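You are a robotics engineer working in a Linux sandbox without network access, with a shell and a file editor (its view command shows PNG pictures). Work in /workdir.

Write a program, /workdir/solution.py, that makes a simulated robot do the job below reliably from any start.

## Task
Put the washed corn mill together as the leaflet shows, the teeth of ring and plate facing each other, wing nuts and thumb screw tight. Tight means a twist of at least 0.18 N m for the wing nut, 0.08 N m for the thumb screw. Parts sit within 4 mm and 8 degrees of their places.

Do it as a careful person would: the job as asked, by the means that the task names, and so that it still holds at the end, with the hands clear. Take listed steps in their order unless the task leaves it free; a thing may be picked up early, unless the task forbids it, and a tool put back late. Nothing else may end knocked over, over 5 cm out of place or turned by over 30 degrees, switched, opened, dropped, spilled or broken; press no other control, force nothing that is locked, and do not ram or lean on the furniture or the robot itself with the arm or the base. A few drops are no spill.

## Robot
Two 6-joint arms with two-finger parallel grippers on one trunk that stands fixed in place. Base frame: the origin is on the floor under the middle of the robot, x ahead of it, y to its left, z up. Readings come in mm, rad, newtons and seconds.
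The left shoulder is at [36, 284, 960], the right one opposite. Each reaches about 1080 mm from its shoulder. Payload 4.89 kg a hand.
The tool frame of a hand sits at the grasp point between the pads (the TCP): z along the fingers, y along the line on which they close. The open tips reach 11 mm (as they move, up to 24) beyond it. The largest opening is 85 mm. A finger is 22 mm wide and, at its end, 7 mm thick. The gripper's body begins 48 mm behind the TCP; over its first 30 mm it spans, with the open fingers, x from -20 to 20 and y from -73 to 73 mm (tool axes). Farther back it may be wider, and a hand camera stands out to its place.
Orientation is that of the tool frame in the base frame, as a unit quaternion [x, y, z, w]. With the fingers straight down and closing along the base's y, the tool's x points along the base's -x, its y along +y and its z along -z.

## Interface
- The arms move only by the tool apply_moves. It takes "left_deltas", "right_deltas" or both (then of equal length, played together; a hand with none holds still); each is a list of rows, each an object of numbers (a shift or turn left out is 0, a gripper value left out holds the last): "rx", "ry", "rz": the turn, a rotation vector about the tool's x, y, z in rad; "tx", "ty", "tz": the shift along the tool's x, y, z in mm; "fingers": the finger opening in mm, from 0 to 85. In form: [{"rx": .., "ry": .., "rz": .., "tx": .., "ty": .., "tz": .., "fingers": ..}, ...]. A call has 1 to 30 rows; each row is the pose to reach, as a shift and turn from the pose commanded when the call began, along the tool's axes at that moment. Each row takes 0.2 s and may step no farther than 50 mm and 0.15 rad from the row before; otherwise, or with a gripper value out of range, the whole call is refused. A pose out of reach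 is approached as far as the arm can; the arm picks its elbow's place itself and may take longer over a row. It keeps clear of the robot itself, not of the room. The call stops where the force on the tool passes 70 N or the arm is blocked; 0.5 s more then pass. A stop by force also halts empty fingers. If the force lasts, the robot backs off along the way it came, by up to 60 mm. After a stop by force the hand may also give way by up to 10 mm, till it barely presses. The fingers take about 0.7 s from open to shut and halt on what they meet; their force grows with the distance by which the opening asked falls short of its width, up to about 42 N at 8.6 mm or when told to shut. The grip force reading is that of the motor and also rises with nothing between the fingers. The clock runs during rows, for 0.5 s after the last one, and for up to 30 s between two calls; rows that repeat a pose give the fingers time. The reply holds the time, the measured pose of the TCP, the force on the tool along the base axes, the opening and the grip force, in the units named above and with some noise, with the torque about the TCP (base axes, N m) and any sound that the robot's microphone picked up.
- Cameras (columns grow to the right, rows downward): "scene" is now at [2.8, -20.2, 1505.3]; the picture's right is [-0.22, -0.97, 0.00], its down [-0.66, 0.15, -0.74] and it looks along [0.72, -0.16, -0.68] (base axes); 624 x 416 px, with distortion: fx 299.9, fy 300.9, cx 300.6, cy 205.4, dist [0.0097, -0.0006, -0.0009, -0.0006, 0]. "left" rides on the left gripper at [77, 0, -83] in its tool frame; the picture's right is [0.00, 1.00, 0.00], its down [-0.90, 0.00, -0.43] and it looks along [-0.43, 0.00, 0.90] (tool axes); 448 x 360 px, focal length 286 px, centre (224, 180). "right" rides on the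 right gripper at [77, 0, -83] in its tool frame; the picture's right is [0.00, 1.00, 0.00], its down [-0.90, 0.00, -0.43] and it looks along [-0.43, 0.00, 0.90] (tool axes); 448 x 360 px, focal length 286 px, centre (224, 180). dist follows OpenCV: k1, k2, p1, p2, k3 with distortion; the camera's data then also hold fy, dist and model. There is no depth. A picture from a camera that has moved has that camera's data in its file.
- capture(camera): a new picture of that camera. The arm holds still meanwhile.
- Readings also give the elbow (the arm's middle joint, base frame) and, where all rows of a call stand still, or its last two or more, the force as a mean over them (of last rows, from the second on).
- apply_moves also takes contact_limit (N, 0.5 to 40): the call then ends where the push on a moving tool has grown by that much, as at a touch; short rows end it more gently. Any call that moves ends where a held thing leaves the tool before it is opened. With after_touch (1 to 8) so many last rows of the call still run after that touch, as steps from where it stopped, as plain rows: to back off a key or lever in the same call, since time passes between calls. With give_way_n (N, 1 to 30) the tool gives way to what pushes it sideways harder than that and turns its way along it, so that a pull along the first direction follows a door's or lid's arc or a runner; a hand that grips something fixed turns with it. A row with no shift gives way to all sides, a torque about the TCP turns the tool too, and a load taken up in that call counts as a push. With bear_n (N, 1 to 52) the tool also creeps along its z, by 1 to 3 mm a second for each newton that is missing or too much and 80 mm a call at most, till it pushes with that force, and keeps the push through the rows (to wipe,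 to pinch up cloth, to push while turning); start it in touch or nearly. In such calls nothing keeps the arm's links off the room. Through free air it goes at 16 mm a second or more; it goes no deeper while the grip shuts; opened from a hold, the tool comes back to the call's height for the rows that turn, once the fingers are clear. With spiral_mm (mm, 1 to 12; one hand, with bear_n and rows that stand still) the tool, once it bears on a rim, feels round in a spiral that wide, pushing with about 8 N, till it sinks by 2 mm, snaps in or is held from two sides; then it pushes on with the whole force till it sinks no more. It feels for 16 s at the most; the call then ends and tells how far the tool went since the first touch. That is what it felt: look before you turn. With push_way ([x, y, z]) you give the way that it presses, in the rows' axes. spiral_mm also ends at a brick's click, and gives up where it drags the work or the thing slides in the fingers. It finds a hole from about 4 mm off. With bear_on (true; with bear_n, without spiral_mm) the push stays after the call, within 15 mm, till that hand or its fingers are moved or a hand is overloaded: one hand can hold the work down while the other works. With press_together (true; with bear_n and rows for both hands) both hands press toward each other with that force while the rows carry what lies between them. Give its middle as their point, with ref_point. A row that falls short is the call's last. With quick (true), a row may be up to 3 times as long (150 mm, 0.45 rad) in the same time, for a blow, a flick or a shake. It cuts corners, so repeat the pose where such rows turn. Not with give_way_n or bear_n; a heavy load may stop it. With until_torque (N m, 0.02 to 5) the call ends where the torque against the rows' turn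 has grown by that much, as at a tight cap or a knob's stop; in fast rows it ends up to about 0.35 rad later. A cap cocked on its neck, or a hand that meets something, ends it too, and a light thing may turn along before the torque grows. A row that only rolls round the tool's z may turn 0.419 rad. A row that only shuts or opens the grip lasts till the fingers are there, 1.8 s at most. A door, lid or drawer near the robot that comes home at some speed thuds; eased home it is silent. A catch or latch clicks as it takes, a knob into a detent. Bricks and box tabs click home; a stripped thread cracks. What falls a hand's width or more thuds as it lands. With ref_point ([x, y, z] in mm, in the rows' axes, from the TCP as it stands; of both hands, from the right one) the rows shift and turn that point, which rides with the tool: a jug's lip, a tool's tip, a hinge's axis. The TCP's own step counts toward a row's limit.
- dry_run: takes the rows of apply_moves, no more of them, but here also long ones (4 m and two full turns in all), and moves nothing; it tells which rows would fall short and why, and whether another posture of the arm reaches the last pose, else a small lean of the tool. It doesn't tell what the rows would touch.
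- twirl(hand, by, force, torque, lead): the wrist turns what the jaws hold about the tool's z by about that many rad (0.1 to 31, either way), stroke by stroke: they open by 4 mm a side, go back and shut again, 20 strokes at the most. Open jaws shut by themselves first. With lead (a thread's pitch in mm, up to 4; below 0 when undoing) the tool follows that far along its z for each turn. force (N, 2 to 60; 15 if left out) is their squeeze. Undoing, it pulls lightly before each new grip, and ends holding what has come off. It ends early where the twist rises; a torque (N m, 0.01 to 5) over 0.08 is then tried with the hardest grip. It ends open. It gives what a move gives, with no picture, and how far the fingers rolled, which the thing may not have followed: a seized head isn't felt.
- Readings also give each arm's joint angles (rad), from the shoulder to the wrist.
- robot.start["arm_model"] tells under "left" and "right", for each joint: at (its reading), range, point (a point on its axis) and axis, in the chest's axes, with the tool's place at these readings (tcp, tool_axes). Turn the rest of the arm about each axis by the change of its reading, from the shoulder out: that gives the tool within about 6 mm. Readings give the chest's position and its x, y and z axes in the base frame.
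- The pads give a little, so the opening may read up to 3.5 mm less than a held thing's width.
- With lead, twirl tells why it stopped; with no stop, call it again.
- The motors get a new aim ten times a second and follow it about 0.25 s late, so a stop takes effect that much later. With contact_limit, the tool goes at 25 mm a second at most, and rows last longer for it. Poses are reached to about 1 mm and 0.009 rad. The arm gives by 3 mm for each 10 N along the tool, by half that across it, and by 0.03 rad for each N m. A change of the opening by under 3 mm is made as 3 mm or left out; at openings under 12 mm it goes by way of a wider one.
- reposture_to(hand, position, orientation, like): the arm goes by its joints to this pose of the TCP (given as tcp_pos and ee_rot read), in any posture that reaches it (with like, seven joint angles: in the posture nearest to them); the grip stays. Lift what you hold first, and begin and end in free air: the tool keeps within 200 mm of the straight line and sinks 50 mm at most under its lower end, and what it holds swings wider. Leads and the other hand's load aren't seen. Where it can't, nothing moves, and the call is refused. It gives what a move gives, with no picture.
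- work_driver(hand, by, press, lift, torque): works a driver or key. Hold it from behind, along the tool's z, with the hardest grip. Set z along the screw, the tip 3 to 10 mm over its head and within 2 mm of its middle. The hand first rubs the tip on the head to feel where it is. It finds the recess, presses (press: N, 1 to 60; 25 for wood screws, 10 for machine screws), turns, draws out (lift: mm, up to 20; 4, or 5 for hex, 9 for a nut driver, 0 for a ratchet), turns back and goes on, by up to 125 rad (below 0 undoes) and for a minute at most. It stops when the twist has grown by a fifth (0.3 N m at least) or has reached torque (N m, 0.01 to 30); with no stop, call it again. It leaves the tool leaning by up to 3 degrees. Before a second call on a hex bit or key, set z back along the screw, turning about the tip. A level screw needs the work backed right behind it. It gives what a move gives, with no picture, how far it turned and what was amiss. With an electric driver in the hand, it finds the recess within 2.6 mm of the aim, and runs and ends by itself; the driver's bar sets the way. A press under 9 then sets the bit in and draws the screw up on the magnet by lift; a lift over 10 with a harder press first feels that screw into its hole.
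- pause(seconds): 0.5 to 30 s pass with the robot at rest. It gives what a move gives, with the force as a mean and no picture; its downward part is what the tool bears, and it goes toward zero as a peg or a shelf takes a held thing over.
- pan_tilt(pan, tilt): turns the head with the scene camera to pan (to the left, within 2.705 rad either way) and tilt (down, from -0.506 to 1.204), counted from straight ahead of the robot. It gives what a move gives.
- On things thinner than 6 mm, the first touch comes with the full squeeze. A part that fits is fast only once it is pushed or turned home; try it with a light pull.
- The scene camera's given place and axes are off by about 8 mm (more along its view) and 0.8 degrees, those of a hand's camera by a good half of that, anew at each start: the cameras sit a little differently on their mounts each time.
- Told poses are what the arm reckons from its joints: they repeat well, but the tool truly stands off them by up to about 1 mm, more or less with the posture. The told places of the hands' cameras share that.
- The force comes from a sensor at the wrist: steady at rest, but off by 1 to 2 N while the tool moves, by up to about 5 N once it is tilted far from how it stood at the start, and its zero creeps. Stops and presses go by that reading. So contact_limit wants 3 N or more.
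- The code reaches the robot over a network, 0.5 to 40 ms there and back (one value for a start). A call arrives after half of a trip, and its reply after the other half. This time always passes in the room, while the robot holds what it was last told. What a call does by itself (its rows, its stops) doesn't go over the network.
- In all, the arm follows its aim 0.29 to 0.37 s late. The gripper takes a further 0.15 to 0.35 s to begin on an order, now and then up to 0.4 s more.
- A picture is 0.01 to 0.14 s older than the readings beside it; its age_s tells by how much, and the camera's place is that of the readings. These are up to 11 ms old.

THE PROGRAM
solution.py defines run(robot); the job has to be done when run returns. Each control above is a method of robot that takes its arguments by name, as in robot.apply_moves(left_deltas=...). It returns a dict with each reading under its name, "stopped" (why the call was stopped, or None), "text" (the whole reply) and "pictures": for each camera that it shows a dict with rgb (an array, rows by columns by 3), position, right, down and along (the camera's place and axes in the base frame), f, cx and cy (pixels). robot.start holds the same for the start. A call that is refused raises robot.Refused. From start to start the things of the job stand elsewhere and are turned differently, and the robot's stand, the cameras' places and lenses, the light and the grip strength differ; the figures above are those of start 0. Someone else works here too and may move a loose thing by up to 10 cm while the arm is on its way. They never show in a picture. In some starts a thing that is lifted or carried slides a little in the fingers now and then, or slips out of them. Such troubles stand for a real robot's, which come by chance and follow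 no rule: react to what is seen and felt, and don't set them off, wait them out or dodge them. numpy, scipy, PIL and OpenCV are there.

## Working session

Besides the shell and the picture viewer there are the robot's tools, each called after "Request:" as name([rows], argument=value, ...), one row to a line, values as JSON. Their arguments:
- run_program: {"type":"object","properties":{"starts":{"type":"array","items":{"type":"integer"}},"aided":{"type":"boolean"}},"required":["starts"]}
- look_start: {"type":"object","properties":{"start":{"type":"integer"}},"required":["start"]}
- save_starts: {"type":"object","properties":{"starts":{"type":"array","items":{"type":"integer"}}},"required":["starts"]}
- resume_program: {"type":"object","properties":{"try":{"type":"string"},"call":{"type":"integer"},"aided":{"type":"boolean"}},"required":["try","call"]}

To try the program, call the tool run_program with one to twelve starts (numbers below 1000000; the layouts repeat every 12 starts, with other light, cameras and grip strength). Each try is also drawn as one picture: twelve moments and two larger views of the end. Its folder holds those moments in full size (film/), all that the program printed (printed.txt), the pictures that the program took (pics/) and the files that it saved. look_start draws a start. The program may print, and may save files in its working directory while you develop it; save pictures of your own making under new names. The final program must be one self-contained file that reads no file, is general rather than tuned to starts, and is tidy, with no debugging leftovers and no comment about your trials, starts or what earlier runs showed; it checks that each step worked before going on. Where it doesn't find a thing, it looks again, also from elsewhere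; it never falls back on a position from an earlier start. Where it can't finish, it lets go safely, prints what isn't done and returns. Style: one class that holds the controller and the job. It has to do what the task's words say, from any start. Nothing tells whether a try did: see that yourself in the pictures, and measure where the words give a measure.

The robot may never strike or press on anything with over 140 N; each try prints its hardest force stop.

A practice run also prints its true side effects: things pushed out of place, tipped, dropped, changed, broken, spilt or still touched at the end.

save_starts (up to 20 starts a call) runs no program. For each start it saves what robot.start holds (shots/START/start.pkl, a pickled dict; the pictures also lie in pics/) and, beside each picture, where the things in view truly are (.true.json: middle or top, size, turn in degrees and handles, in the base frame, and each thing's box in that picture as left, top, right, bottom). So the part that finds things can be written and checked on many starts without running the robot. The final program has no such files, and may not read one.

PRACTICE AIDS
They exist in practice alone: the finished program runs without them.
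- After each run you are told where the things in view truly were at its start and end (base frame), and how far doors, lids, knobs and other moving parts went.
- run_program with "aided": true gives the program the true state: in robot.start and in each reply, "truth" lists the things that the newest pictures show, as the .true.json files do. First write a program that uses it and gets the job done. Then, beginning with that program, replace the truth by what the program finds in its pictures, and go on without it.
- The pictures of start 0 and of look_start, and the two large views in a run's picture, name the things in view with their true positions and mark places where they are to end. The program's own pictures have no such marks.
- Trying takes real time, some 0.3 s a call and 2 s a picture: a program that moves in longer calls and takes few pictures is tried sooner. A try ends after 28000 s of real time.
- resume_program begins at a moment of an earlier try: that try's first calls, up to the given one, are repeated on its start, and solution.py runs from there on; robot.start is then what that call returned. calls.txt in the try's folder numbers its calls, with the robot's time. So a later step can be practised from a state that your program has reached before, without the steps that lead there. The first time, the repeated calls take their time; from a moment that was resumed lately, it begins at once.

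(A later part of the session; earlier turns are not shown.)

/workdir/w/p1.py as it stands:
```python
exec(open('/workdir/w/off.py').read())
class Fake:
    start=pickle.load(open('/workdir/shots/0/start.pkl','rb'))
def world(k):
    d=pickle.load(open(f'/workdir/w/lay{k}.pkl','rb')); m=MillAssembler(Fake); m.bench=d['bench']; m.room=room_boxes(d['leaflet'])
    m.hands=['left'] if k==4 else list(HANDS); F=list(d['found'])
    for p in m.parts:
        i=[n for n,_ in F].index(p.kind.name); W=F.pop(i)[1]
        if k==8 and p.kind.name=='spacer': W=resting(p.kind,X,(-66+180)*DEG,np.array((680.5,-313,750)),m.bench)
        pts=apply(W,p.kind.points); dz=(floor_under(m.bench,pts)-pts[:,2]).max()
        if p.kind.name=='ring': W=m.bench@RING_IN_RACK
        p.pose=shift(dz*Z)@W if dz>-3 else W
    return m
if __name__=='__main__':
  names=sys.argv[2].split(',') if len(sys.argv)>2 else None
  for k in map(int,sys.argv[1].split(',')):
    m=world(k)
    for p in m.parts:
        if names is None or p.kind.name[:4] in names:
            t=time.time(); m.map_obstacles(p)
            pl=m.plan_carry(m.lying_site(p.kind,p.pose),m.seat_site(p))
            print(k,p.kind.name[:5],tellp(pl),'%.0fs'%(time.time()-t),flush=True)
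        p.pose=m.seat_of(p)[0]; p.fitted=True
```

```bash
cd /workdir && cat src/g_planning.py
```

```text
    # ------------------------------------------------------------------------------- planning

    def seat_of(self, part):
        """A part's seat and the direction out of it."""
        base = self.bench if part.on is None else part.on.pose
        return base @ part.seat, base[:3, :3] @ part.out

    def is_near_seat(self, part):
        if part.pose is None or part.on is not None and not part.on.fitted:
            return False
        seat, out = self.seat_of(part)
        off = (part.pose - seat)[:3, 3]
        return norm(off - (off @ out) * out) < 17 and -10 < off @ out < part.clear - 5

    def source_site(self, part):
        """The site where a part is now."""
        if not self.is_near_seat(part):
            return self.lying_site(part.kind, alike(part.kind, self.as_gripped(part.kind, part.pose)))
        seat, out = self.seat_of(part)
        return site_for(part.kind, alike(part.kind, part.pose), (part.clear - (part.pose - seat)[:3, 3] @ out) * out)

    def seat_site(self, part):
        seat, out = self.seat_of(part)
        site = site_for(part.kind, alike(part.kind, seat, part.thread is not None), part.clear * out,
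                        (52 if part.thread else 100) * DEG)
        site.costs[:, [grasp.grip.rough for grasp in part.kind.grasps]] = np.inf
        return site

    def lying_site(self, kind, poses):
        out = 18 * Z - 1.5 * self.bench[:3, 0]
        if kind.name == "crank" and difference(kind, poses[0], self.bench @ STANDS_HOLD["crank"]) < 30:
            out = -38 * self.bench[:3, 1]
        return site_for(kind, poses, out)

    def spare_site(self, kind, up, spot):
        """A site at a spot of the table, with all the turns in which a part has room there."""
        where = resting(kind, up, 0, spot, self.bench)
        poses = alike(kind, self.as_gripped(kind, where))
        if not (kind.round and abs(up[2]) > 0.99):
            poses = [turn(yaw * Z, spot) @ there for there in poses[::12 if kind.round else 1]
                     for yaw in np.arange(24) * 15 * DEG + turn_of(self.bench)[2]]
        poses = [there for there in poses if self.cloud.query(apply(there, kind.coarse))[0].min() > 8]
        return self.lying_site(kind, poses) if poses else None

    def as_gripped(self, kind, where):
        """A nut or screw that lies askew is taken as if it lay level, a little off the table."""
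        if not lies_low(kind, where):
            return where
        where = turn(swing(where[:3, 0], where[:3, 0] * (1, 1, 0)), apply(where, 6 * Z)) @ where
        return shift(1.5 * Z) @ set_on_floor(kind, where, self.bench)

    def posture_at(self, hand, side, tool):
        joints = joints_for(hand, tool, side)
        clear = joints is not None and self.arm_is_clear(hand, *arm_chain(hand, joints), margin=2)
        return joints if clear else None

    def way_out(self, hand, side, tool, opening, least, load=None, left=None, onward=Z, widening=0.0):
        """Tool poses that lead from a pose into free air, with a load or away from a part that is
        left there (both as points in the tool frame). The hand keeps the least distance, and more
        by the widening's share of the way that it has come."""
        boxes = hand_boxes(opening, opening)

        def posture(offset):
            there = shift(offset) @ tool
            joints = self.posture_at(hand, side, there)
            more = widening * min(norm(offset), 80)
            if joints is None or self.hand_clearance(there, boxes, least + more) < least + more:
                return None
            if load is not None and self.points_clearance(apply(there, load), 4 + more / 2) < 4 + more / 2:
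                return None
            if left is not None and gap_to(boxes, left - offset @ tool[:3, :3]) < 1.5:
                return None
            return joints

        homeward = unit((apply(MIRROR[hand], ARM_BASE) - tool[:3, 3]) * (1, 1, 0))
        back, start = -tool[:3, 2], joints_for(hand, tool, side)
        level = unit(back * (1, 1, 0) + 0.01 * homeward)
        up = Z + 0.2 * homeward * (start is None or start[2] < 0.7)
        sideways = [way * np.cross(Z, homeward) + 10 * homeward + 8 * Z for way in (110, -110)]
        for first in [0 * Z, 30 * back, 25 * onward, 80 * back, 60 * unit(homeward + Z),
                      60 * level + 8 * Z, 130 * level + 16 * Z, 170 * level + 20 * Z] + sideways:
            count = int(norm(first) / 8)
            if any(posture(first * (n + 1) / count) is None for n in range(count)):
                continue
            for rise in np.r_[0:40:8, 40:260:16]:
                joints = posture(first + rise * up)
                if joints is None:
                    break
                if self.may_travel(hand, joints, opening, load, TRAVEL_MARGIN + 5) and (
                        left is None
                        or gap_to(boxes, left - (first + rise * up) @ tool[:3, :3]) > TRAVEL_MARGIN + 5):
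                    return [shift(first) @ tool, shift(first + rise * up) @ tool]
        return None

    def roomy_way_out(self, *where, **what):
        """The way out that leaves the most room, or None."""
        best = None
        for widening in (0.0, 0.04, 0.09):
            way = self.way_out(*where, **what, widening=widening)
            if way is None:
                break
            best = way
        return best

    def check_visit(self, site, index):
        """Checks a visit in stages of rising expense, and yields what each adds to its cost."""
        hand, grasp, side = HANDS[index[0]], site.kind.grasps[index[1]], (1, -1)[index[2]]
        tool, width = site.tools[index[1::2]], grasp.grip.width
        joints = joints_for(hand, tool, side)
        yield np.inf if joints is None else strain(joints)
        if index[1::2] not in site.clearances:
            site.clearances[index[1::2]] = self.hand_clearance(
                tool, hand_boxes(width, width + ROOM_TO_OPEN), 6.0)
        clearance = site.clearances[index[1::2]]
        yield np.inf if clearance < 0.5 else 6 / (clearance + 1) - 6 / 7
        least, boxes = min(clearance, 3.0) - 0.3, hand_boxes(width, width)
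        freed = shift(site.out) @ tool
        for there in [tool] + line(tool, freed, 10):
            if (self.posture_at(hand, side, there) is None
                    or self.hand_clearance(there, boxes, least) < least):
                yield np.inf
        visit = SimpleNamespace(hand=hand, side=side, grasp=grasp, tool=tool, pose=site.poses[index[3]],
                                out=site.out, least=least, points=apply(grasp.held, site.kind.coarse))
        if not self.find_ways(visit, self.way_out):
            yield np.inf
        visit.clearance = clearance  #DBG
        site.visits[index] = visit
        yield 0.0

    def find_ways(self, visit, way_out):
        """Notes in a visit its ways into free air, with and without the part. Tells if it has both."""
        freed, width = shift(visit.out) @ visit.tool, visit.grasp.grip.width
        way_out = partial(way_out, visit.hand, visit.side, least=visit.least)
        loaded = way_out(freed, width, load=visit.points, onward=unit(visit.out))
        visit.loaded = loaded and [freed] + loaded
        visit.empty = loaded and way_out(visit.tool, width + ROOM_TO_OPEN, left=visit.points)
        return bool(visit.empty)

    def plan_carry(self, source, target, limit=np.inf):
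        """The cheapest pair of visits, with one hand and one grasp, to two sites."""
        kind = source.kind
        own = np.array([[grasp.cost if hand in self.hands else np.inf for grasp in kind.grasps]
                        for hand in HANDS])
        total = own + source.costs.min(axis=(2, 3)) + target.costs.min(axis=(2, 3))
        while total.min() < limit:
            choice = np.unravel_index(total.argmin(), total.shape)
            if not is_sound(kind, kind.grasps[choice[1]]):
                total[choice] = np.inf
                continue
            best = [(site, choice + np.unravel_index(site.costs[choice].argmin(), site.costs.shape[2:]))
                    for site in (target, source)]
            waiting = [(site, index) for site, index in best if index not in site.visits]
            if not waiting:
                put, take = (site.visits[index] for site, index in best)
                return SimpleNamespace(take=take, put=put, cost=total[choice])
            site, index = min(waiting, key=lambda item: item[0].checks.get(item[1], (0,))[0])
            stage, check = site.checks.get(index) or (0, self.check_visit(site, index))
            site.checks[index] = stage + 1, check
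            site.costs[index] += next(check)
            if np.isinf(site.costs[index]):
                del site.checks[index]
            total[choice] = own[choice] + source.costs[choice].min() + target.costs[choice].min()
        return None

    def free_spots(self, count=4):
        """Places on the bare table that the hands reach well and that lie far from everything."""
        spots = grid_of(np.arange(-150, 11, 10), np.arange(-440, 311, 10), [0]).reshape(-1, 3)
        spots = apply(self.bench, spots)
        points = np.vstack([self.cloud.data] + [self.sweep_of(part) for part in self.parts
                                                if part.kind.name == "crank"])
        near, near_tall = (cKDTree(points[points[:, 2] > self.bench[2, 3] + height, :2]).query(spots[:, :2])[0]
                           for height in (0, 25))
        far = np.max([norm(spots - apply(MIRROR[hand], ARM_BASE)) for hand in self.hands], axis=0)
        worth = np.where(near > 30, np.minimum(near, 70) + np.minimum(near_tall, 130) - 0.25 * far, -np.inf)
        chosen = []
        while len(chosen) < count and np.isfinite(worth.max()):
            chosen.append(spots[worth.argmax()])
            worth[norm(spots - chosen[-1]) < 120] = -np.inf
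        return chosen

    def sweep_of(self, part):
        """Points that a part passes on its way into its seat."""
        seat, out = self.seat_of(part)
        return np.vstack([apply(seat, part.kind.coarse) + gap * out for gap in np.linspace(0, part.clear, 4)])

    def spare_sites(self, kind, ups):
        for spot, up in itertools.product(self.free_spots(), ups):
            site = self.spare_site(kind, up, spot)
            if site is not None:
                yield up, site

    def plan_stopover(self, part, source, target, limit):
        """A carry to a free spot of the table, from where the part can go on to the target."""
        kind = part.kind
        for up, site in self.spare_sites(kind, kind.rests[:kind.handy]):
            t=time.process_time()  #DBG
            onward = target and self.plan_carry(site, target, limit)
            plan = onward and self.plan_carry(source, self.lying_site(kind, alike(kind, onward.take.pose)), limit)
            if target is None or onward and not plan and tipping(kind, part.pose, up) > 0.5:
                plan = self.plan_carry(source, site, limit)
            print("  stopover", round(limit, 1), apply(inverse(self.bench) @ site.poses[0], kind.shape.middle).round(), up, "onward", tellp(onward), "first", tellp(plan), round(time.process_time()-t))  #DBG
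            if plan:
                return plan
        return None

    def plan_anywhere(self, part, source):
        """A carry to a free spot of the table that, if it can, puts a part on another side."""
        kind = part.kind
        for up in sorted(kind.rests, key=lambda up: tipping(kind, part.pose, up) < 0.5):
            for _, site in self.spare_sites(kind, [up]):
                plan = self.plan_carry(source, site)
                if plan:
                    return plan
        return None

    def plan_move(self, part, aside):
        """The best next carry for a part, and whether it ends at the seat."""
        source, target = self.source_site(part), None if aside else self.seat_site(part)
        easiest = self.plan_carry(source, source)
        if easiest is None:
            return None, False
        direct = target and self.plan_carry(source, target)
        print("  plan", round(easiest.cost, 1), tellp(direct))  #DBG
        if direct:
            easier = direct.cost > AWKWARD and self.plan_stopover(part, source, target, direct.cost - 2)
            return easier or direct, not easier
        return (self.plan_stopover(part, source, target, max(AWKWARD, easiest.cost + 1))
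                or self.plan_stopover(part, source, target, np.inf)
                or self.plan_anywhere(part, source)), False

    def hindrance(self, part):
        """The loose neighbour without which a hand could get at a part."""
        middle = apply(part.pose, part.kind.shape.middle)
        gaps = [(norm(apply(loose.pose, loose.kind.coarse) - middle).min(), loose) for loose in self.parts
                if loose is not part and not loose.fitted and loose.pose is not None]
        near = [loose for gap, loose in sorted(gaps, key=by_score) if gap < 130]
        for gone in [[loose] for loose in near] + [near] * (len(near) > 1):
            self.map_obstacles(part, *gone)
            source = self.source_site(part)
            if self.plan_carry(source, source):
                return gone[0]
        raise Setback(f"there is no way to take hold of the {part.kind.name}")
```

```bash
cd /workdir && cat src/h_handling.py src/i_threads.py src/j_job.py
```

```text
    # ------------------------------------------------------------------------------- handling

    def check_hold(self):
        """Notices a part that has slipped out of the fingers."""
        hold = self.hold
        if hold is None:
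            return
        if self.state["stopped"]:
            self.state = self.robot.pause(seconds=0.5)
        if self.opening(hold.hand) < 0.5 * hold.opening:
            part, self.hold = hold.part, None
            part.pose, part.last_seen = self.tool(hold.hand) @ hold.held, self.tool(hold.hand)[:3, 3]
            if not self.is_near_seat(part):
                part.pose = None
            raise Setback(f"the {part.kind.name} slipped out of the fingers")

    def carry(self, hand, waypoints, step=20.0, contact_limit=14):
        """Moves the tool gently among the things, where it is not meant to touch any."""
        arrived = self.follow(hand, waypoints, step, contact_limit=contact_limit)
        self.check_hold()
        if not arrived:
            raise Setback("the hand was held up")

    def go_to(self, hand, side, tool):
        self.take_turn(hand)
        arrived = self.travel(hand, joints_for(hand, tool, side))
        self.check_hold()
        if not arrived:
            raise Setback("the arm did not get through")

    def reach_in(self, hand, tool):
        """Takes an empty hand from free air to a pose among the things."""
        way = self.roomy_way_out(hand, 1, tool, self.opening(hand), 1.0)
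        if way is None:
            raise Setback("the hand finds no way in")
        self.go_to(hand, 1, way[-1])
        self.carry(hand, [way[0], tool])

    def get_clear(self, hand):
        """Takes a hand that is among the things out into free air."""
        for _ in range(6):
            tool, opening, load = self.tool(hand), self.opening(hand), self.load(hand)
            if self.may_travel(hand, self.joints(hand), opening, load):
                return
            least = self.hand_clearance(tool, hand_boxes(opening, opening), 3.0) - 0.5
            way = (self.roomy_way_out(hand, self.side(hand), tool, opening, least, load=load)
                   or self.roomy_way_out(hand, self.side(hand), tool, opening, least))
            self.follow(hand, way or [shift(10 * Z) @ tool @ shift(-15 * Z)], step=8, contact_limit=15)

    def take(self, part, visit):
        """Picks a part up, after a last look from just above it."""
        hand, kind, width = visit.hand, part.kind, visit.grasp.grip.width
        self.map_obstacles()
        self.set_fingers(hand, width + ROOM_TO_OPEN)
        self.go_to(hand, visit.side, visit.empty[-1])
        way = polyline([visit.tool] + visit.empty, 15)
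        near = [tool for tool in way if apart(tool, visit.tool) < 40]
        self.carry(hand, way[len(near) - 1:][::-1])
        view = self.picture(hand)
        blockers = self.neighbours(part, visit.tool[:3, 3])
        doubt = (1.2, 1.2, 0.3, 0.003, 0.003, 0.5 / kind.shape.radius)
        seen = fit_pose(kind.shape, part.pose, [view], doubt, (4, 3, 2, 1.2, 0.8), blockers)
        shown = support(kind.shape, seen, [view], blockers)
        correction = seen @ inverse(part.pose)
        self.sort_out([view], part)  #DBG
        print("  pre-grasp", round(shown, 2), round(likeness(kind, seen, [view], blockers), 2), (seen - part.pose)[:3, 3], turn_of(correction) / DEG, err(self, kind, seen))  #DBG
        show(view, [(kind.shape, seen)], blockers)  #DBG
        if shown < SHOWN_ENOUGH or difference(kind, seen, part.pose) > 6:
            raise Setback(f"the {kind.name} is no longer where it was")
        tool = correction @ visit.tool
        if lies_low(kind, seen):
            tips = apply(tool, corners_of(*hand_boxes(width, width)))
            tool = shift(-min((tips[:, 2] - floor_under(self.bench, tips)).min() - 0.6, 3) * Z) @ tool
        if not self.follow(hand, [correction @ there for there in near[-2::-1]] + [tool], 5, contact_limit=8):
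            if apart(self.tool(hand), tool) > 2.5:
                raise Setback(f"the fingers did not get round the {kind.name}")
            self.follow(hand, [self.aim[hand] @ shift(-Z)])
        print("  at grasp", six_of(inverse(tool) @ self.tool(hand)), self.force(hand))  #DBG
        self.set_fingers(hand, 0)
        print("  closed", width, self.opening(hand), self.state[hand + "_gripper_force"], self.force(hand))  #DBG
        least = 8 if visit.grasp.grip.rough else max(width - 4.5, 1.5)
        if not least < self.opening(hand) < width + 3.5:
            self.set_fingers(hand, width + ROOM_TO_OPEN)
            raise Setback(f"the fingers did not close well on the {kind.name}")
        self.hold = SimpleNamespace(part=part, hand=hand, held=inverse(self.tool(hand)) @ seen,
                                    grasp=visit.grasp, opening=self.opening(hand), slid=0.0)
        self.map_obstacles(part)
        if not self.follow(hand, [correction @ visit.loaded[0]], step=5, contact_limit=20):
            self.check_hold()
            self.let_go(visit)
            raise Setback(f"the {kind.name} does not come free")
        self.carry(hand, visit.loaded[1:], step=12)
        print("  lifted", self.opening(hand), self.force(hand), self.torque(hand))  #DBG

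    def look_in_hand(self):
        """Measures how the held part sits between the fingers. Gives the picture and its drift.

        One picture tells little about distance and tilt, so these are left as they are unless the
        part has plainly slid."""
        hold, shape = self.hold, self.hold.part.kind.shape
        view = self.picture(hold.hand)
        where, middle = view.tool @ hold.held, view.tool[:3, 3]
        drift = self.drift(view, [(shape, where)])
        blockers = [(solid_, drift @ there) for solid_, there in self.neighbours(hold.part, middle, 200)]
        note_known(view, blockers)
        expected = tally(shape, where, [view], blockers)[1]
        if expected < 0.35 * tally(shape, where, [view])[1]:
            print("  in hand hidden")  #DBG
            return view, drift
        sight = frame(middle + 15 * view.tool[:3, 2] - view.pose[:3, 3], view.tool[:3, 1], middle)

        def fitted(start, doubt):
            there = fit_pose(shape, start, [view], doubt, (6, 4, 3, 2, 1.2, 0.8), blockers, sight)
            return support(shape, there, [view], blockers, 0.8 * expected), there

        as_before = support(shape, where, [view], blockers) + 0.03, where
        shown, where = max(as_before, fitted(where, (1.5, 1.0, 0.08, 0.02, 0.004, 0.02)), key=by_score)
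        kept = shown  #DBG
        if shown < STILL_THERE:
            best = max((fitted(view.tool @ slid @ hold.held, (2, 1.0, 2, 0.03, 0.05, 0.03))
                        for slid in SLIDES), key=by_score)
            if best[0] > 1.6 * shown:
                shown, where = best
        held = inverse(view.tool) @ where
        print("  in hand", round(kept, 2), round(shown, 2), (held - hold.held)[:3, 3], turn_of(held @ inverse(hold.held)) / DEG, err(self, hold.part.kind, where))  #DBG
        show(view, [(shape, where)], blockers)  #DBG
        if shown < SHOWN_ENOUGH:
            hold.slid = np.inf
        else:
            hold.slid += norm((held @ inverse(hold.held))[:3] @ (0, 0, 15, 1) - 15 * Z)
            hold.held = held
        return view, drift

    def drift(self, view, blockers):
        """The shift, across the line of sight, between where the mill is reckoned to be and where
        a near picture shows it."""
        fixed = [(MILL, self.bench)] + [(part.kind.shape, part.pose) for part in self.parts if part.fitted]

        def place(x, where):
            return shift(x) @ inverse(view.pose) @ where

        sightings = [(view, shape, partial(place, where=where),
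                      blockers + [item for item in fixed if item[1] is not where]) for shape, where in fixed]
        return shift(view.pose[:3, :3] @ fit_edges(sightings, (0.6, 0.6, 0.03), (3, 2, 1.2, 0.8)))

    def line_up(self):
        """Looks at the held part before its seat. Gives the tool pose that puts it there."""
        (view, drift), hold = self.look_in_hand(), self.hold
        where = view.tool @ hold.held
        tool = nearest_alike(hold.part, drift @ self.seat_of(hold.part)[0], where) @ inverse(hold.held)
        clearance = self.hand_clearance(tool, hand_boxes(hold.opening, hold.opening + ROOM_TO_OPEN), 0)
        print("  drift", drift[:3, 3], "clearance", round(clearance, 1))  #DBG
        if (hold.slid > (4.5 if hold.part.thread else 25) or clearance < -2.5
                or self.posture_at(hold.hand, self.side(hold.hand), tool) is None):
            raise Setback(f"the {hold.part.kind.name} has slid too far in the fingers")
        return tool

    def push_home(self, tool):
        """Pushes the held part into its seat, feeling round for the way where it is held up."""
        hand, part = self.hold.hand, self.hold.part
        seat, out = self.seat_of(part)
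        lead = seat[:3, 3] + ((apply(seat, part.kind.shape.corners) - seat[:3, 3]) @ out).min() * out
        home = (part.guided - part.thread.started / 2 if part.thread
                else min(0.72 * part.guided, 4.0) if out[2] > 0.9 else 1.8)
        across = frame(out, tool[:3, 1] + 0.1 * tool[:3, 0])[:3, :2]
        gap = part.guided + 1
        for number, offset in enumerate(PECKS):
            goal = shift(across @ offset) @ tool
            self.follow(hand, [shift((gap + 3) * out) @ goal], contact_limit=12)
            skew = (self.tool(hand) - goal)[:3, :3] @ apply(inverse(tool), lead)
            goal = shift((skew @ out) * out - skew) @ goal
            self.follow(hand, [shift(depth * out) @ goal for depth in (gap + 2, home - (5 if part.thread else 9))],
                        step=1.0 if part.thread else 2.5, contact_limit=4 if part.thread else min(6 + 3 * number, 12))
            gap = (self.tool(hand) - goal)[:3, 3] @ out
            print("  pushed", offset, "gap", round(gap, 1), "skew", round(norm(skew), 1), (self.tool(hand) - goal)[:3, 3] - gap * out, self.force(hand))  #DBG
            self.check_hold()
            if gap < home:
                return
            self.follow(hand, [shift(3 * out) @ self.aim[hand]])
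            if number % 8 == 0:
                tool = self.line_up()
        self.doubted = [earlier for earlier in self.parts if earlier.fitted][-1:]
        raise Setback(f"the {part.kind.name} does not go in")

    def put(self, visit):
        """Carries the held part to its seat, pushes it home and lets go of it."""
        hand, part = visit.hand, self.hold.part
        out = self.seat_of(part)[1]
        self.go_to(hand, visit.side, visit.loaded[-1])
        self.look_in_hand()
        self.carry(hand, visit.loaded[-2::-1])
        try:
            tool = self.line_up()
            if part.clear > part.guided + 15:
                self.carry(hand, [shift(gap * out) @ tool for gap in (part.clear, part.guided + 8)],
                           step=5, contact_limit=8)
                tool = self.line_up()
            self.push_home(tool)
        except Setback:
            if self.hold is not None:
                back = (visit.loaded[0] - self.aim[hand])[:3, 3] @ out
                self.follow(hand, [shift(back * out) @ self.aim[hand]], step=5, contact_limit=25)
            raise
        self.let_go(visit)

    def let_go(self, visit):
        """Opens the fingers and draws them away from the part."""
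        hold, self.hold = self.hold, None
        hand, part, opening = hold.hand, hold.part, hold.opening + ROOM_TO_OPEN
        part.pose = self.tool(hand) @ hold.held
        self.set_fingers(hand, opening)
        tool = self.aim[hand]
        least = self.hand_clearance(tool, hand_boxes(opening, opening), 3.0) - 0.5
        way = self.roomy_way_out(hand, self.side(hand), tool, opening, least,
                                 left=apply(hold.held, part.kind.coarse))
        self.map_obstacles()
        self.carry(hand, way or [tool @ inverse(visit.tool) @ visit.empty[0], *visit.empty])

    def lay_down(self, visit):
        """Carries the held part to a place on the table and sets it down."""
        hand, kind = visit.hand, self.hold.part.kind
        self.go_to(hand, visit.side, visit.loaded[-1])
        self.carry(hand, visit.loaded[-2::-1])
        self.look_in_hand()
        tool = set_on_floor(kind, visit.tool @ self.hold.held, self.bench) @ inverse(self.hold.held)
        if self.follow(hand, [shift(4 * Z) @ tool], step=5, contact_limit=5):
            self.follow(hand, [shift(-3 * Z) @ tool], step=1, contact_limit=4)
        print("  laid", (self.tool(hand) - tool)[:3, 3], self.force(hand))  #DBG
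        self.let_go(visit)

    # -------------------------------------------------------------------------------- threads

    def plan_turning(self, part):
        """A hand and a tool pose, as upright as can be, in which the fingers straddle the seated
        nut or screw and the wrist has a whole stroke before it."""
        thread, options = part.thread, []
        centre = self.seat_of(part)[0][:3, 3] + thread.high * Z
        for lean, hand, swerve in itertools.product(np.arange(0, 25, 2), self.hands, (0, 0.4, -0.4, 1, -1)):
            homeward = apply(MIRROR[hand], ARM_BASE) - centre
            back = direction(np.arctan2(homeward[1], homeward[0]) + swerve, lean * DEG)
            tool = frame(-back, Y, centre + (tip_reach(thread.fork) + thread.low - thread.high) * back)
            joints = joints_for(hand, tool)
            if joints is not None:
                unwound = joints[5] * (1 if hand == "left" else -1) - STROKE / 2
                options.append((lean + 6 * strain(joints), hand, tool @ turn(unwound * Z)))
        boxes = hand_boxes(thread.fork, thread.fork)
        for _, hand, start in sorted(options, key=by_score):
            tools = [shift(height * Z) @ start @ turn(roll * Z) @ shift(-lift * Z)
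                     for roll in np.linspace(0, STROKE, 12) for height, lift in ((0, 0), (8, OVER_THE_WINGS))]
            if all(self.posture_at(hand, 1, tool) is not None and self.hand_clearance(tool, boxes, 2) >= 2
                   for tool in tools):
                print("  turning", hand, round(np.arccos(-start[2, 2]) / DEG), joints_for(hand, start))  #DBG
                return hand, start
        raise Setback(f"no hand can turn the {part.kind.name}")

    def twist(self, hand, centre):
        """The torque with which a part on an upright thread resists being tightened."""
        return (self.torque(hand) + np.cross(self.tool(hand)[:3, 3] - centre, self.force(hand)) / 1000)[2]

    def roll(self, hand, angle, step=0.39, **options):
        """Rolls the tool round its fingers. Gives the angle by which it fell short."""
        goal, count = self.aim[hand] @ turn(angle * Z), int(abs(angle) / step) + 1
        self.send(hand, [goal @ turn(-left * Z) for left in np.linspace(angle, 0, count + 1)[1:]], **options)
        return wrap(turn_of(inverse(self.aim[hand]) @ goal)[2] - angle / 2) + angle / 2

    def turn_firmly(self, part, hand):
        """Grips the wings and turns them bit by bit until they resist well beyond what counts as
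        tight. Gives the angle turned."""
        thread, centre, angle = part.thread, part.pose[:3, 3], 0.0
        self.follow(hand, [self.aim[hand] @ shift((thread.low - thread.high) * Z)])
        at_rest = self.twist(hand, centre)
        self.set_fingers(hand, 0)
        while angle < PLAY and self.twist(hand, centre) - at_rest < 1.9 * thread.twist:
            angle += 0.04
            self.send(hand, [self.aim[hand] @ turn(0.04 * Z)] * 3)
            print("   firm", round(angle, 2), round(self.twist(hand, centre) - at_rest, 3), self.torque(hand), self.force(hand), self.opening(hand))  #DBG
        reached = self.twist(hand, centre)
        self.set_fingers(hand, thread.fork)
        part.tight = reached - self.twist(hand, centre) > 1.5 * thread.twist
        print("   released", reached - self.twist(hand, centre))  #DBG
        return angle

    def tighten(self, part):
        """Runs a nut or screw down between loose fingers, half a turn to the stroke, and turns it
        tight."""
        thread, seat = part.thread, self.seat_of(part)[0]
        self.map_obstacles(part)
        hand, start = self.plan_turning(part)
        start = shift((part.pose - seat)[:3, 3] * (0.5, 0.5, 0)) @ start
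        wings = start[:3, :3].T @ part.pose[:3, 0]
        angle, height = np.arctan2(wings[1], wings[0]) % np.pi, part.pose[2, 3] - seat[2, 3]
        over = shift(-OVER_THE_WINGS * Z)
        self.map_obstacles()
        self.set_fingers(hand, thread.fork)
        self.reach_in(hand, shift(height * Z) @ start @ turn(angle * Z) @ over)
        for _ in range(26):
            tool = shift(height * Z) @ start @ turn(angle * Z)
            self.carry(hand, [tool], step=5, contact_limit=8)
            short = self.roll(hand, STROKE - angle, 0.36 if height > 2 else 0.15, until_torque=0.7 * thread.twist)
            print("   stroke", round(height, 1), round(angle / DEG), round(short / DEG), self.force(hand), self.torque(hand), self.opening(hand))  #DBG
            turned = np.pi - angle - short
            if self.state["stopped"]:
                turned = max(turned, 0.0)
                self.roll(hand, angle + turned - (STROKE - short))
                turned += self.turn_firmly(part, hand)
                short = STROKE - angle - turned
            angle = (angle + turned + 0.05) % np.pi - 0.05
            height = 0.0 if part.tight else max(height - thread.pitch * turned / (2 * np.pi), 0.0)
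            part.pose = frame(Z, (start @ turn(angle * Z))[:3, 1], (*part.pose[:2, 3], seat[2, 3] + height))
            self.follow(hand, [self.aim[hand] @ over])
            if part.tight:
                break
            self.roll(hand, angle - (STROKE - short))
        self.get_clear(hand)
        if not part.tight:
            raise Setback(f"the {part.kind.name} does not get tight")

    # -------------------------------------------------------------------------------- the job

    def bring(self, part, aside=False):
        """Takes a part to its seat, or else to a place on the table from where it can go there.
        Where no hand can get at it, it makes room."""
        self.map_obstacles(part)
        plan, to_seat = self.plan_move(part, aside)
        if plan is None and aside:
            raise Setback(f"the {part.kind.name} cannot be moved out of the way")
        if plan is None:
            self.put_aside(self.hindrance(part))
            return
        for visit in (plan.take, plan.put):
            self.find_ways(visit, self.roomy_way_out)
        try:
            self.take(part, plan.take)
            if to_seat:
                self.put(plan.put)
            else:
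                self.lay_down(plan.put)
        except Setback:
            distrust(part.kind, plan.take.grasp)
            raise

    def put_aside(self, part):
        if not self.is_near_seat(part):
            self.examine(part)
        self.bring(part, aside=True)

    def in_the_way(self, part):
        """The loose parts that lie close to a part's way into its seat."""
        way = cKDTree(self.sweep_of(part))
        return [loose for loose in self.parts
                if loose is not part and not loose.fitted and loose.pose is not None
                and way.query(apply(loose.pose, loose.kind.coarse))[0].min() < 45]

    def recover(self):
        """Gets the hands into free air, and lays down what they hold."""
        for hand in self.hands:
            self.get_clear(hand)
        self.check_hold()
        if self.hold is None:
            return
        kind = SimpleNamespace(**{**vars(self.hold.part.kind), "grasps": [self.hold.grasp]})
        for up in kind.rests:
            for _, site in self.spare_sites(kind, [up]):
                site.costs[HANDS.index(other(self.hold.hand))] = np.inf
                plan = self.plan_carry(site, site)
                if plan is not None:
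                    self.lay_down(plan.put)
                    return
        raise Setback(f"there is nowhere to lay the {kind.name} down")

    def advance(self, part):
        """Looks at a part and does the next thing that it needs."""
        if self.is_near_seat(part):
            self.inspect(part)
        if not part.fitted:
            for loose in self.in_the_way(part):
                self.put_aside(loose)
            if not self.is_near_seat(part):
                self.examine(part)
            self.bring(part)
        elif not part.tight:
            self.tighten(part)
            self.doubted.append(part)

    def undone(self):
        return [part for part in self.parts if not (part.fitted and part.tight)]

    def work(self):
        """Goes through the leaflet. A part is left behind only when it is seen to be in place."""
        while self.doubted or self.undone():
            part = (self.doubted or self.undone())[0]
            part.steps += 1
            step_begins(self, part)  #DBG
            if part.steps > PATIENCE:
                raise Setback(f"the {part.kind.name} could not be fitted")
            try:
                self.recover()
                if self.doubted:
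                    self.inspect(self.doubted.pop(0))
                else:
                    self.advance(part)
            except (Setback, self.robot.Refused) as setback:
                print(f"Setback: {setback}.")

    def withdraw(self):
        """Leaves the hands empty and clear of the work."""
        try:
            self.recover()
            for hand in self.hands:
                self.travel(hand, FOLDED)
        except (Setback, self.robot.Refused) as setback:
            print(f"Setback: {setback}.")

    def assemble(self):
        try:
            self.get_bearings()
            self.work()
        except (Setback, self.robot.Refused) as setback:
            print(f"Giving up: {setback}.")
        self.withdraw()
        names = [part.kind.name for part in self.undone()]
        print("Not done: " + ", ".join(names) if names else "The mill is put together.")
```

```bash
cd /workdir && cat w/dev.py w/t4.py w/build.py w/final.py w/sum.sh w/lg.sh w/off.py w/sv.py | cut -c1-220
```

```text
# ================= development harness (not part of the final program)
import pickle, time, traceback
np.set_printoptions(precision=2,suppress=True,linewidth=160)
W_BENCH=shift((880,-30.5,740.3))
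def true_world(robot):
    t=[t for t in robot.start['truth'] if t['name']=='crank'][0]
    R=turn(Z*(t['yaw']+90)*DEG); return shift(np.array(t['centre'])-apply(R,[925,-359,830]))@R
class Tap:
    def __init__(s,r): s.r=r; s.start=r.start; s.Refused=r.Refused; s.n=0; s.log=[]; s.state=r.start; s.tag=''; s.truth=r.start.get('truth')
    def __getattr__(s,name):
        def call(**kw):
            out=getattr(s.r,name)(**kw); s.n+=1
            if out.get('truth'): s.truth=out['truth']
            if name=='capture':
                s.log.append(dict(n=s.n,cam=kw['camera'],tag=s.tag,truth=out.get('truth'),data={k:v for k,v in out['pictures'][kw['camera']].items() if k!='rgb'},state={k:v for k,v in s.state.items() if k not in('picture
            elif 'clock' in out: s.state=out
            with open('calls.pkl','ab') as f: pickle.dump(dict(s.log[-1],name=name) if name=='capture' else dict(n=s.n,name=name,kw={k:np.array([list(r.values())[:6] for r in v],np.float32) if k.endswith('deltas') else v
            if out.get('stopped') or any(w in out['text'] for w in('out of reach','leant','sound','heard')):
                print(f'[{s.n}]',name,'|'.join(l for l in out['text'].split('\n') if not l.startswith(('left_','right_','chest','head','clock','left joints','right joints','stops so','hardest'))))
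            return out
        return call
def dump(m,tap):
    pickle.dump(tap.log,open('log.pkl','wb')); pickle.dump(dict(told=m.told_mount,mount=m.mount,bench=m.bench,hands=m.hands),open('cal.pkl','wb'))
NAME={'auger':'feed auger','ring':'grinding ring','plate':'grinding plate','collar':'brass collar','spacer':'nylon spacer','lid':'wooden hopper lid','cup':'small enamel cup'}
def err(m,kind,W):
    if W is None: return ''
    c=apply(W,kind.shape.middle); s='at %s up %s'%(apply(inverse(m.bench),c).round(1),W[2,:3].round(2))
    tr=[np.array(t['centre']) for t in m.robot.truth or [] if t['name']==NAME.get(kind.name,kind.name)]
    return s+(' err %s'%min((c-t for t in tr),key=norm).round(1) if tr else '')
def tell(v):
    z=v.tool[:3,2]; return 'lean%d az%d s%d c%.1f'%(angle_between(-z,Z)/DEG,np.arctan2(-z[1],-z[0])/DEG,v.side,v.clearance)
def tellp(pl):
    if pl is None: return 'NONE'
    g=pl.take.grasp; a=apply(g.held,g.grip.at)
    return '%s %.1f w%d ox%.0f d%.1f | %s | %s'%(pl.take.hand[0],pl.cost,g.grip.width,a[0],tip_reach(g.grip.width)-a[2],tell(pl.take),tell(pl.put))
SHOWN=[0]
def show(v,items,blockers=()):
    im=cv2.resize((255*(v.image[...,::-1]/255.)**0.7).astype(np.uint8),None,fx=2,fy=2,interpolation=cv2.INTER_CUBIC)
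    for i,(sh,T) in enumerate(items):
        bl=[x for j,x in enumerate(items) if j!=i] if blockers is True else blockers
        for p in (outline(v,sh,inverse(v.pose)@T,bl,most=300).pixels+0.5)*2-0.5: cv2.circle(im,tuple((p*16).astype(int)),10,(0,255,0) if i==0 else (255,0,255),-1,cv2.LINE_AA,4)
    c=np.clip((project(v,apply(items[0][1],items[0][0].middle))*2).astype(int),(200,200),(696,520))
    SHOWN[0]+=1; cv2.imwrite('v%03d_%d_%d.jpg'%(SHOWN[0],*c),im)
def checkpoint(m,**extra):
    n=m.robot.n; print('== checkpoint',n,'clock',m.state['clock'],'cpu %.0f'%time.process_time(),'pic',SHOWN[0],'MB',__import__('resource').getrusage(0).ru_maxrss//1024)
    pickle.dump(dict(told=m.told_mount,mount=m.mount,bench=m.bench,hands=m.hands,room=m.room,aim=m.aim,hold=m.hold and dict(vars(m.hold),part=[p is m.hold.part for p in m.parts].index(True)),extra=extra,
        parts=[{k:v for k,v in vars(p).items() if k in('pose','fitted','tight','last_seen')} for p in m.parts]),open(f'ck{n}.pkl','wb'))
def restore(m,f):
    d=pickle.loads(f); m.told_mount,m.mount,m.bench,m.hands,m.room,m.aim=[d[k] for k in('told','mount','bench','hands','room','aim')]
    if d.get('hold'): m.hold=SimpleNamespace(**dict(d['hold'],part=m.parts[d['hold']['part']]))
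    for p,q in zip(m.parts,d['parts']): vars(p).update(q)
    m.map_obstacles(); return d['extra']
CK=None
def begin(robot):
    global print
    import builtins,re
    log=open('log.txt','w')
    def print(*a,**k): SETBACKS[0]+=str(a[0]).startswith('Setback'); log.write(re.sub(r' +',' ',' '.join(map(str,a))).replace('[ ','[').replace(' ]',']')+'\n'); log.flush()
    tap=Tap(robot)
    if CK is not None:
        d=dict(f=1,cx=1,cy=1,rgb=np.zeros((4,4,3)),right=X,down=Y,along=Z,position=X)
        tap.start=dict(robot.start,pictures=dict(left=d,right=d))
        if 'left_tcp_pos' not in tap.start: tap.start=dict(tap.pause(seconds=0.5),pictures=dict(left=d,right=d))
        tap.n+=CKN
    m=MillAssembler(tap); m.extra=restore(m,CK) if CK is not None else None
    return m

SETBACKS=[0]; MOST=[6]
def step_begins(m,part):
    if part.steps==1: print('#####',part.kind.name); SETBACKS[0]=0
    checkpoint(m)
    if SETBACKS[0]>=MOST[0]: raise Setback('dev limit')

def run(robot):
    m=begin(robot); MOST[0]=4
    if CK is not None: m.get_bearings=lambda:None
    try: m.assemble()
    except Exception: print(traceback.format_exc())
    dump(m,m.robot)
import sys,glob
# build.py driver [run call]
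s=''.join(open(f).read() for f in sorted(glob.glob('/workdir/src/*.py')))+open('/workdir/w/dev.py').read()
if len(sys.argv)>2:
    d=glob.glob(f'/workdir/runs/{sys.argv[2]}*')[0]; s+='CK=%r\nCKN=%s\n'%(open(f'{d}/ck{sys.argv[3]}.pkl','rb').read(),sys.argv[3])
open('/workdir/solution.py','w').write(s+open(f'/workdir/w/{sys.argv[1]}.py').read())
import glob
s=''.join(l for f in sorted(glob.glob('/workdir/src/*.py')) for l in open(f) if not l.rstrip().endswith('#DBG'))
open('/workdir/solution.py','w').write(s+'\n\ndef run(robot):\n    MillAssembler(robot).assemble()\n')
#!/bin/bash
for d in /workdir/runs/$1*; do echo "== ${d##*/} $(grep checkpoint $d/log.txt | tail -1 | cut -c14-)"; awk '/^#####/{p=$2} /checkpoint/{c=$3} /^Setback|^Giving|^Not done|put together|Error|rather|no route|passed its|thud
#!/bin/bash
# lg.sh RUN_START 'from' 'to' [pattern]
awk -v a="$2" -v b="$3" '$0~a{f=1} f&&$0~b{exit} f' /workdir/runs/${1%_*}_start${1#*_}/log.txt | grep -E "${4:-.}" | grep -v "changed by as much\|absent" | sed -E 's/ at \[[^]]*\] up \[[^]]*\]//; s/([0-9]\.[0-9])[0-9]+([
import sys, glob, json, pickle, os, time
sys.path.insert(0,'/workdir/w')
src=''.join(open(f).read() for f in sorted(glob.glob('/workdir/src/*.py')))+open('/workdir/w/dev.py').read()
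open(f'/tmp/_all{os.getpid()%4}.py','w').write(src)
exec(compile(src,f'/tmp/_all{os.getpid()%4}.py','exec'))
from mont import mont
from view import grid
def load_run(d):
    d=glob.glob(f'/workdir/runs/{d}*')[0]
    log=pickle.load(open(d+'/log.pkl','rb'))
    F=[f for f in sorted(glob.glob(d+'/pics/*.png'),key=lambda f:int(os.path.basename(f).split('_')[0])) if '/000_' not in f]
    F=F[len(F)-len(log):]
    V=[]; cal=pickle.load(open(d+'/cal.pkl','rb')) if os.path.exists(d+'/cal.pkl') else {}
    TM=cal.get('told',{h:CAMERA_MOUNT for h in HANDS}); MM=cal.get('mount',TM)
    for e,f in zip(log,F):
        bgr=cv2.imread(f); v=make_view(dict(e['data'],rgb=bgr[...,::-1])); v.bgr=bgr; v.tag=e['tag']; v.e=e; v.file=f; v.n=e['n']
        if e['cam']!='scene':
            v.hand=e['cam']; v.opening=e['state'][v.hand+'_gripper_width']; v.tool=v.pose@inverse(TM[v.hand])
            v.mount=MM[v.hand]; v.bench=cal.get('bench'); v.pose=v.tool@v.mount
        V.append(v)
    return V

def draw(v,items,s=3,crop=None,size=None,blockers=(),gamma=1):
    """items: (shape, pose in base)"""
    ms=[outline(v,sh,inverse(v.pose)@T,blockers,most=900) for sh,T in items]
    px=np.vstack([m.pixels for m in ms])
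    H,W=v.bgr.shape[:2]
    if crop is None:
        if len(ms[0].pixels)==0: return np.zeros((10,10,3),np.uint8)
        lo=np.maximum(ms[0].pixels.min(0)-12,0).astype(int); hi=np.minimum(ms[0].pixels.max(0)+12,(W,H)).astype(int)
    else: lo=np.array(crop[:2]);hi=np.array(crop[2:])
    if size: s=min(size[0]/(hi[0]-lo[0]),size[1]/(hi[1]-lo[1]))
    im=cv2.resize((255*(v.bgr[lo[1]:hi[1],lo[0]:hi[0]]/255.)**gamma).astype(np.uint8),None,fx=s,fy=s,interpolation=cv2.INTER_CUBIC)
    for p in (px-lo+0.5)*s-0.5: cv2.circle(im,tuple((p*16).astype(int)),12,(0,255,0),-1,cv2.LINE_AA,4)
    return im
def set_mount(V,M):
    for v in V:
        if v.hand in M: v.mount=M[v.hand]; v.pose=v.tool@v.mount
def tune(build,P,pairs,steps=(1,0.5,0.25),keys=None,spread=0.8):
    """pairs: list of (view, pose in camera, blockers)"""
    def sc(P):
        sh=build(P); a=b=0
        for v,T,bl in pairs:
            m=outline(v,sh,T,bl,most=5000); a+=edge_support(v,m,spread)@m.lengths; b+=m.lengths.sum()
        return a/b
    best=sc(P)
    for st in steps:
        for k in keys or P:
            for sg in(1,-1):
                ok=False
                for _ in range(4):
                    Q=dict(P); Q[k]+=sg*st; s=sc(Q)
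                    if s>best: best=s; P=Q; ok=True
                    else: break
                if ok: break
    return P,best
def ortho(v,T,plane_axis,val,ur,vr,s=4):
    # resample picture on a plane of frame T
    u=np.arange(ur[0],ur[1],1/s); w=np.arange(vr[1],vr[0],-1/s)
    U,Wv=np.meshgrid(u,w); pts=np.insert(np.stack([U,Wv],-1),plane_axis,val,axis=-1)
    px=project(v,apply(T,pts)); im=cv2.remap(v.bgr,px.astype(np.float32),None,cv2.INTER_CUBIC)
    st=10 if s>=4 else 20
    for a in range(int(np.ceil(ur[0]/st))*st,int(ur[1]),st):
        cv2.putText(im,str(a),(int((a-ur[0])*s)-8,10),0,0.35,(0,255,255))
        for b in range(int(np.ceil(vr[0]/st))*st,int(vr[1]),st):
            cv2.drawMarker(im,(int((a-ur[0])*s),int((vr[1]-b)*s)),(0,255,0),0,3)
    for b in range(int(np.ceil(vr[0]/st))*st,int(vr[1]),st): cv2.putText(im,str(b),(0,int((vr[1]-b)*s)+3),0,0.35,(0,255,255))
    return im
def bundle(build,P,groups,spreads=(2,1.5,1,0.7,0.7),keys=None,pd=2.0,mounts=False,verbose=True):
    """groups: list of dict(views,T,doubt(6),blockers). Fits dims P, poses and optionally mounts."""
    keys=list(P) if keys is None else keys; P=dict(P); P0=dict(P); nk=len(keys); n=nk+18*len(groups)
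    for sp in spreads:
        sh=build(P); D=[]
        for k in keys:
            s2=build({**P,k:P[k]+0.002}); d,i=cKDTree(s2.points).query(sh.points); D.append(np.where((d<0.02)[:,None],s2.points[i]-sh.points,0)/0.002)
        D=np.array(D); tree=cKDTree(sh.points); rows=[]
        for gi,g in enumerate(groups):
            for v in g['views']:
                C=inverse(v.pose)@g['T']; m=outline(v,sh,C,g.get('blockers',()),most=3000)
                if len(m.points)<5: continue
                idx=tree.query(m.points)[1]; J=np.zeros((len(idx),n))
                f=lambda pts:np.einsum('ij,ij->i',pixels_of(v,pts)-m.pixels,m.normals)/1e-4
                for k in range(nk): J[:,k]=f(apply(C,m.points+1e-4*D[k][idx]))
                for k in range(6):
                    e=small_move(1e-4*np.eye(6)[k]); J[:,nk+18*gi+k]=f(apply(C@e,m.points))
                    if mounts: J[:,nk+18*gi+6+6*HANDS.index(v.hand)+k]=f(apply(inverse(e)@C,m.points))
                rows.append((J,m.lengths,*edges_across(v,m,2.5*sp+1)))
        J,L,O,S=map(np.concatenate,zip(*rows))
        prior=np.r_[np.full(nk,pd),np.concatenate([list(g.get('doubt',[5,5,5,.05,.05,.05]))+[3,3,3,.01,.01,.01]*2 for g in groups])]
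        x=np.zeros(n)
        for _ in range(10):
            miss=O-(J@x)[:,None]; od=S**2*np.exp(-.5*(miss/sp)**2); od*=(L/(od.sum(1)+.1)/(8*sp**2))[:,None]
            H=J.T*od.sum(1)@J+np.diag(1/prior**2); x=np.linalg.solve(H,J.T@(od*O).sum(1))
        sc=((S*np.exp(-.5*(miss/.8)**2)).max(1)@L)/L.sum()
        for k,dx in zip(keys,x): P[k]+=dx
        for gi,g in enumerate(groups):
            y=x[nk+18*gi:]; g['T']=g['T']@small_move(y[:6])
            if mounts:
                M={v.hand:v.mount@small_move(y[6+6*HANDS.index(v.hand):][:6]) for v in g['views']}; set_mount(g['views'],M); g['M']=M
    sd=np.sqrt(np.diag(np.linalg.inv(H)))
    if verbose: print('score %.3f'%sc,', '.join(f'{k}={P[k]:.1f}'+('' if s<0.15 else f'(±{s:.1f})') for k,s in zip(keys,sd)))
    return P
def cal_run(r):
    V=load_run(r); M,B=pickle.load(open('/workdir/w/cal.pkl','rb'))[r]; set_mount(V,M); return V,B
def face_on(v,p,half,s,up=Z,gamma=0.8):
    z=unit(v.pose[:3,3]-p); T=frame(z,up if abs(z@up)<0.95 else X,p)
    im=ortho(v,T,2,0,(-half,half),(-half,half),s); return (255*(im/255.)**gamma).astype(np.uint8)
def truth_of(v,name,near=None):
    c=[t for t in v.e['truth'] if t['name']==name]
    return min(c,key=lambda t:norm(np.array(t['centre'])-v.pose[:3,3]))
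def bench_of(s):
    k=s%12
    return (shift((35,-35,0))@turn(Z*45*DEG) if k==4 else shift((0,{1:200,2:-200,3:-100,9:-100,10:-100,11:-100}.get(k,0),0)))@W_BENCH
def all_truth(V):
    out={}
    for v in V:
        for t in v.e['truth'] or []: out[(t['name'],tuple(np.round(np.array(t['centre'])/8)))]=t
    res=[]
    for t in out.values():
        if not any(r['name']==t['name'] and norm(np.array(r['centre'])-t['centre'])<5 for r in res): res.append(t)
    return res
SURVEYS=sorted(os.path.basename(d) for d in glob.glob('/workdir/runs/01[01]_*'))
import sys,glob,cv2,os
sys.path.insert(0,'/workdir/w'); from mont import mont
d=glob.glob(f'/workdir/runs/{sys.argv[1]}*')[0]; ims=[]; h=sys.argv[3] if len(sys.argv)>3 else '200'; cols=int(sys.argv[4]) if len(sys.argv)>4 else 4
ids=[i for a in sys.argv[2].split(',') for i in range(int(a.split('-')[0]),int(a.split('-')[-1])+1)]
for i in ids:
    for f in glob.glob(d+'/v%03d_*.jpg'%i):
        im=cv2.imread(f); x,y=map(int,os.path.basename(f)[:-4].split('_')[1:])
        if h!='full': H=int(h); im=im[max(y-H,0):y+H,max(x-H,0):x+H]
        w=1280//cols; im=cv2.resize(im,(w,w*im.shape[0]//im.shape[1]),interpolation=cv2.INTER_AREA); cv2.putText(im,str(i),(3,14),0,0.5,(0,255,255)); ims.append(im)
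mont(ims,'/workdir/w/a.png',cols)
```

```bash
cd /workdir && for s in 62 63 64 65 68; do echo == $s; grep -n "left the tool\|leaves\|slid" runs/029_start$s/calls.txt | head; done; ls runs/029_start68 | head -30; head -5 runs/029_start68/calls.txt; cat w/p4.py
```

```text
== 62
== 63
== 64
== 65
== 68
cal.pkl
calls.pkl
calls.txt
ck106.pkl
ck112.pkl
ck128.pkl
ck149.pkl
ck176.pkl
ck191.pkl
ck220.pkl
ck226.pkl
ck251.pkl
ck256.pkl
ck275.pkl
ck298.pkl
ck303.pkl
ck324.pkl
ck346.pkl
ck418.pkl
ck423.pkl
ck44.pkl
ck450.pkl
ck523.pkl
ck528.pkl
ck550.pkl
ck555.pkl
ck593.pkl
ck602.pkl
ck607.pkl
ck612.pkl
1 3.1 s apply_moves
2 3.9 s apply_moves
3 6.2 s apply_moves
4 7.1 s apply_moves
5 8.1 s pan_tilt
exec(open('/workdir/w/p1.py').read().split("if __name__")[0])
import builtins
V=len(sys.argv)>2
def print(*a,**k):
    if V: builtins.print(*a,**k,flush=True)
# p4.py 3,8:4,6:5 [v]
for a in sys.argv[1].split(','):
    k,*only=map(int,a.split(':')); m=world(k)
    for i,p in enumerate(m.parts):
        if not only or i in only:
            t=time.time(); o=[]
            def aside(q):
                m.map_obstacles(q); pl,_=m.plan_move(q,True); o.append('aside %s %s'%(q.kind.name,tellp(pl)))
                if pl: q.pose=pl.put.pose
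            for q in m.in_the_way(p): aside(q)
            for hop in range(5):
                m.map_obstacles(p); pl,seat=m.plan_move(p,False)
                if pl is None:
                    try: aside(m.hindrance(p)); continue
                    except Setback as e: o.append(str(e)); break
                if seat: o.append(tellp(pl)); break
                p.pose=pl.put.pose; o.append('VIA '+tellp(pl)+' up%s'%p.pose[2,:3].round(1))
            if len(o)>1 or pl is None or pl.cost>8 or V: builtins.print(k,i,p.kind.name[:5],' >> '.join(o),'%.0fs'%(time.time()-t),flush=True)
        p.pose=m.seat_of(p)[0]; p.fitted=True
```

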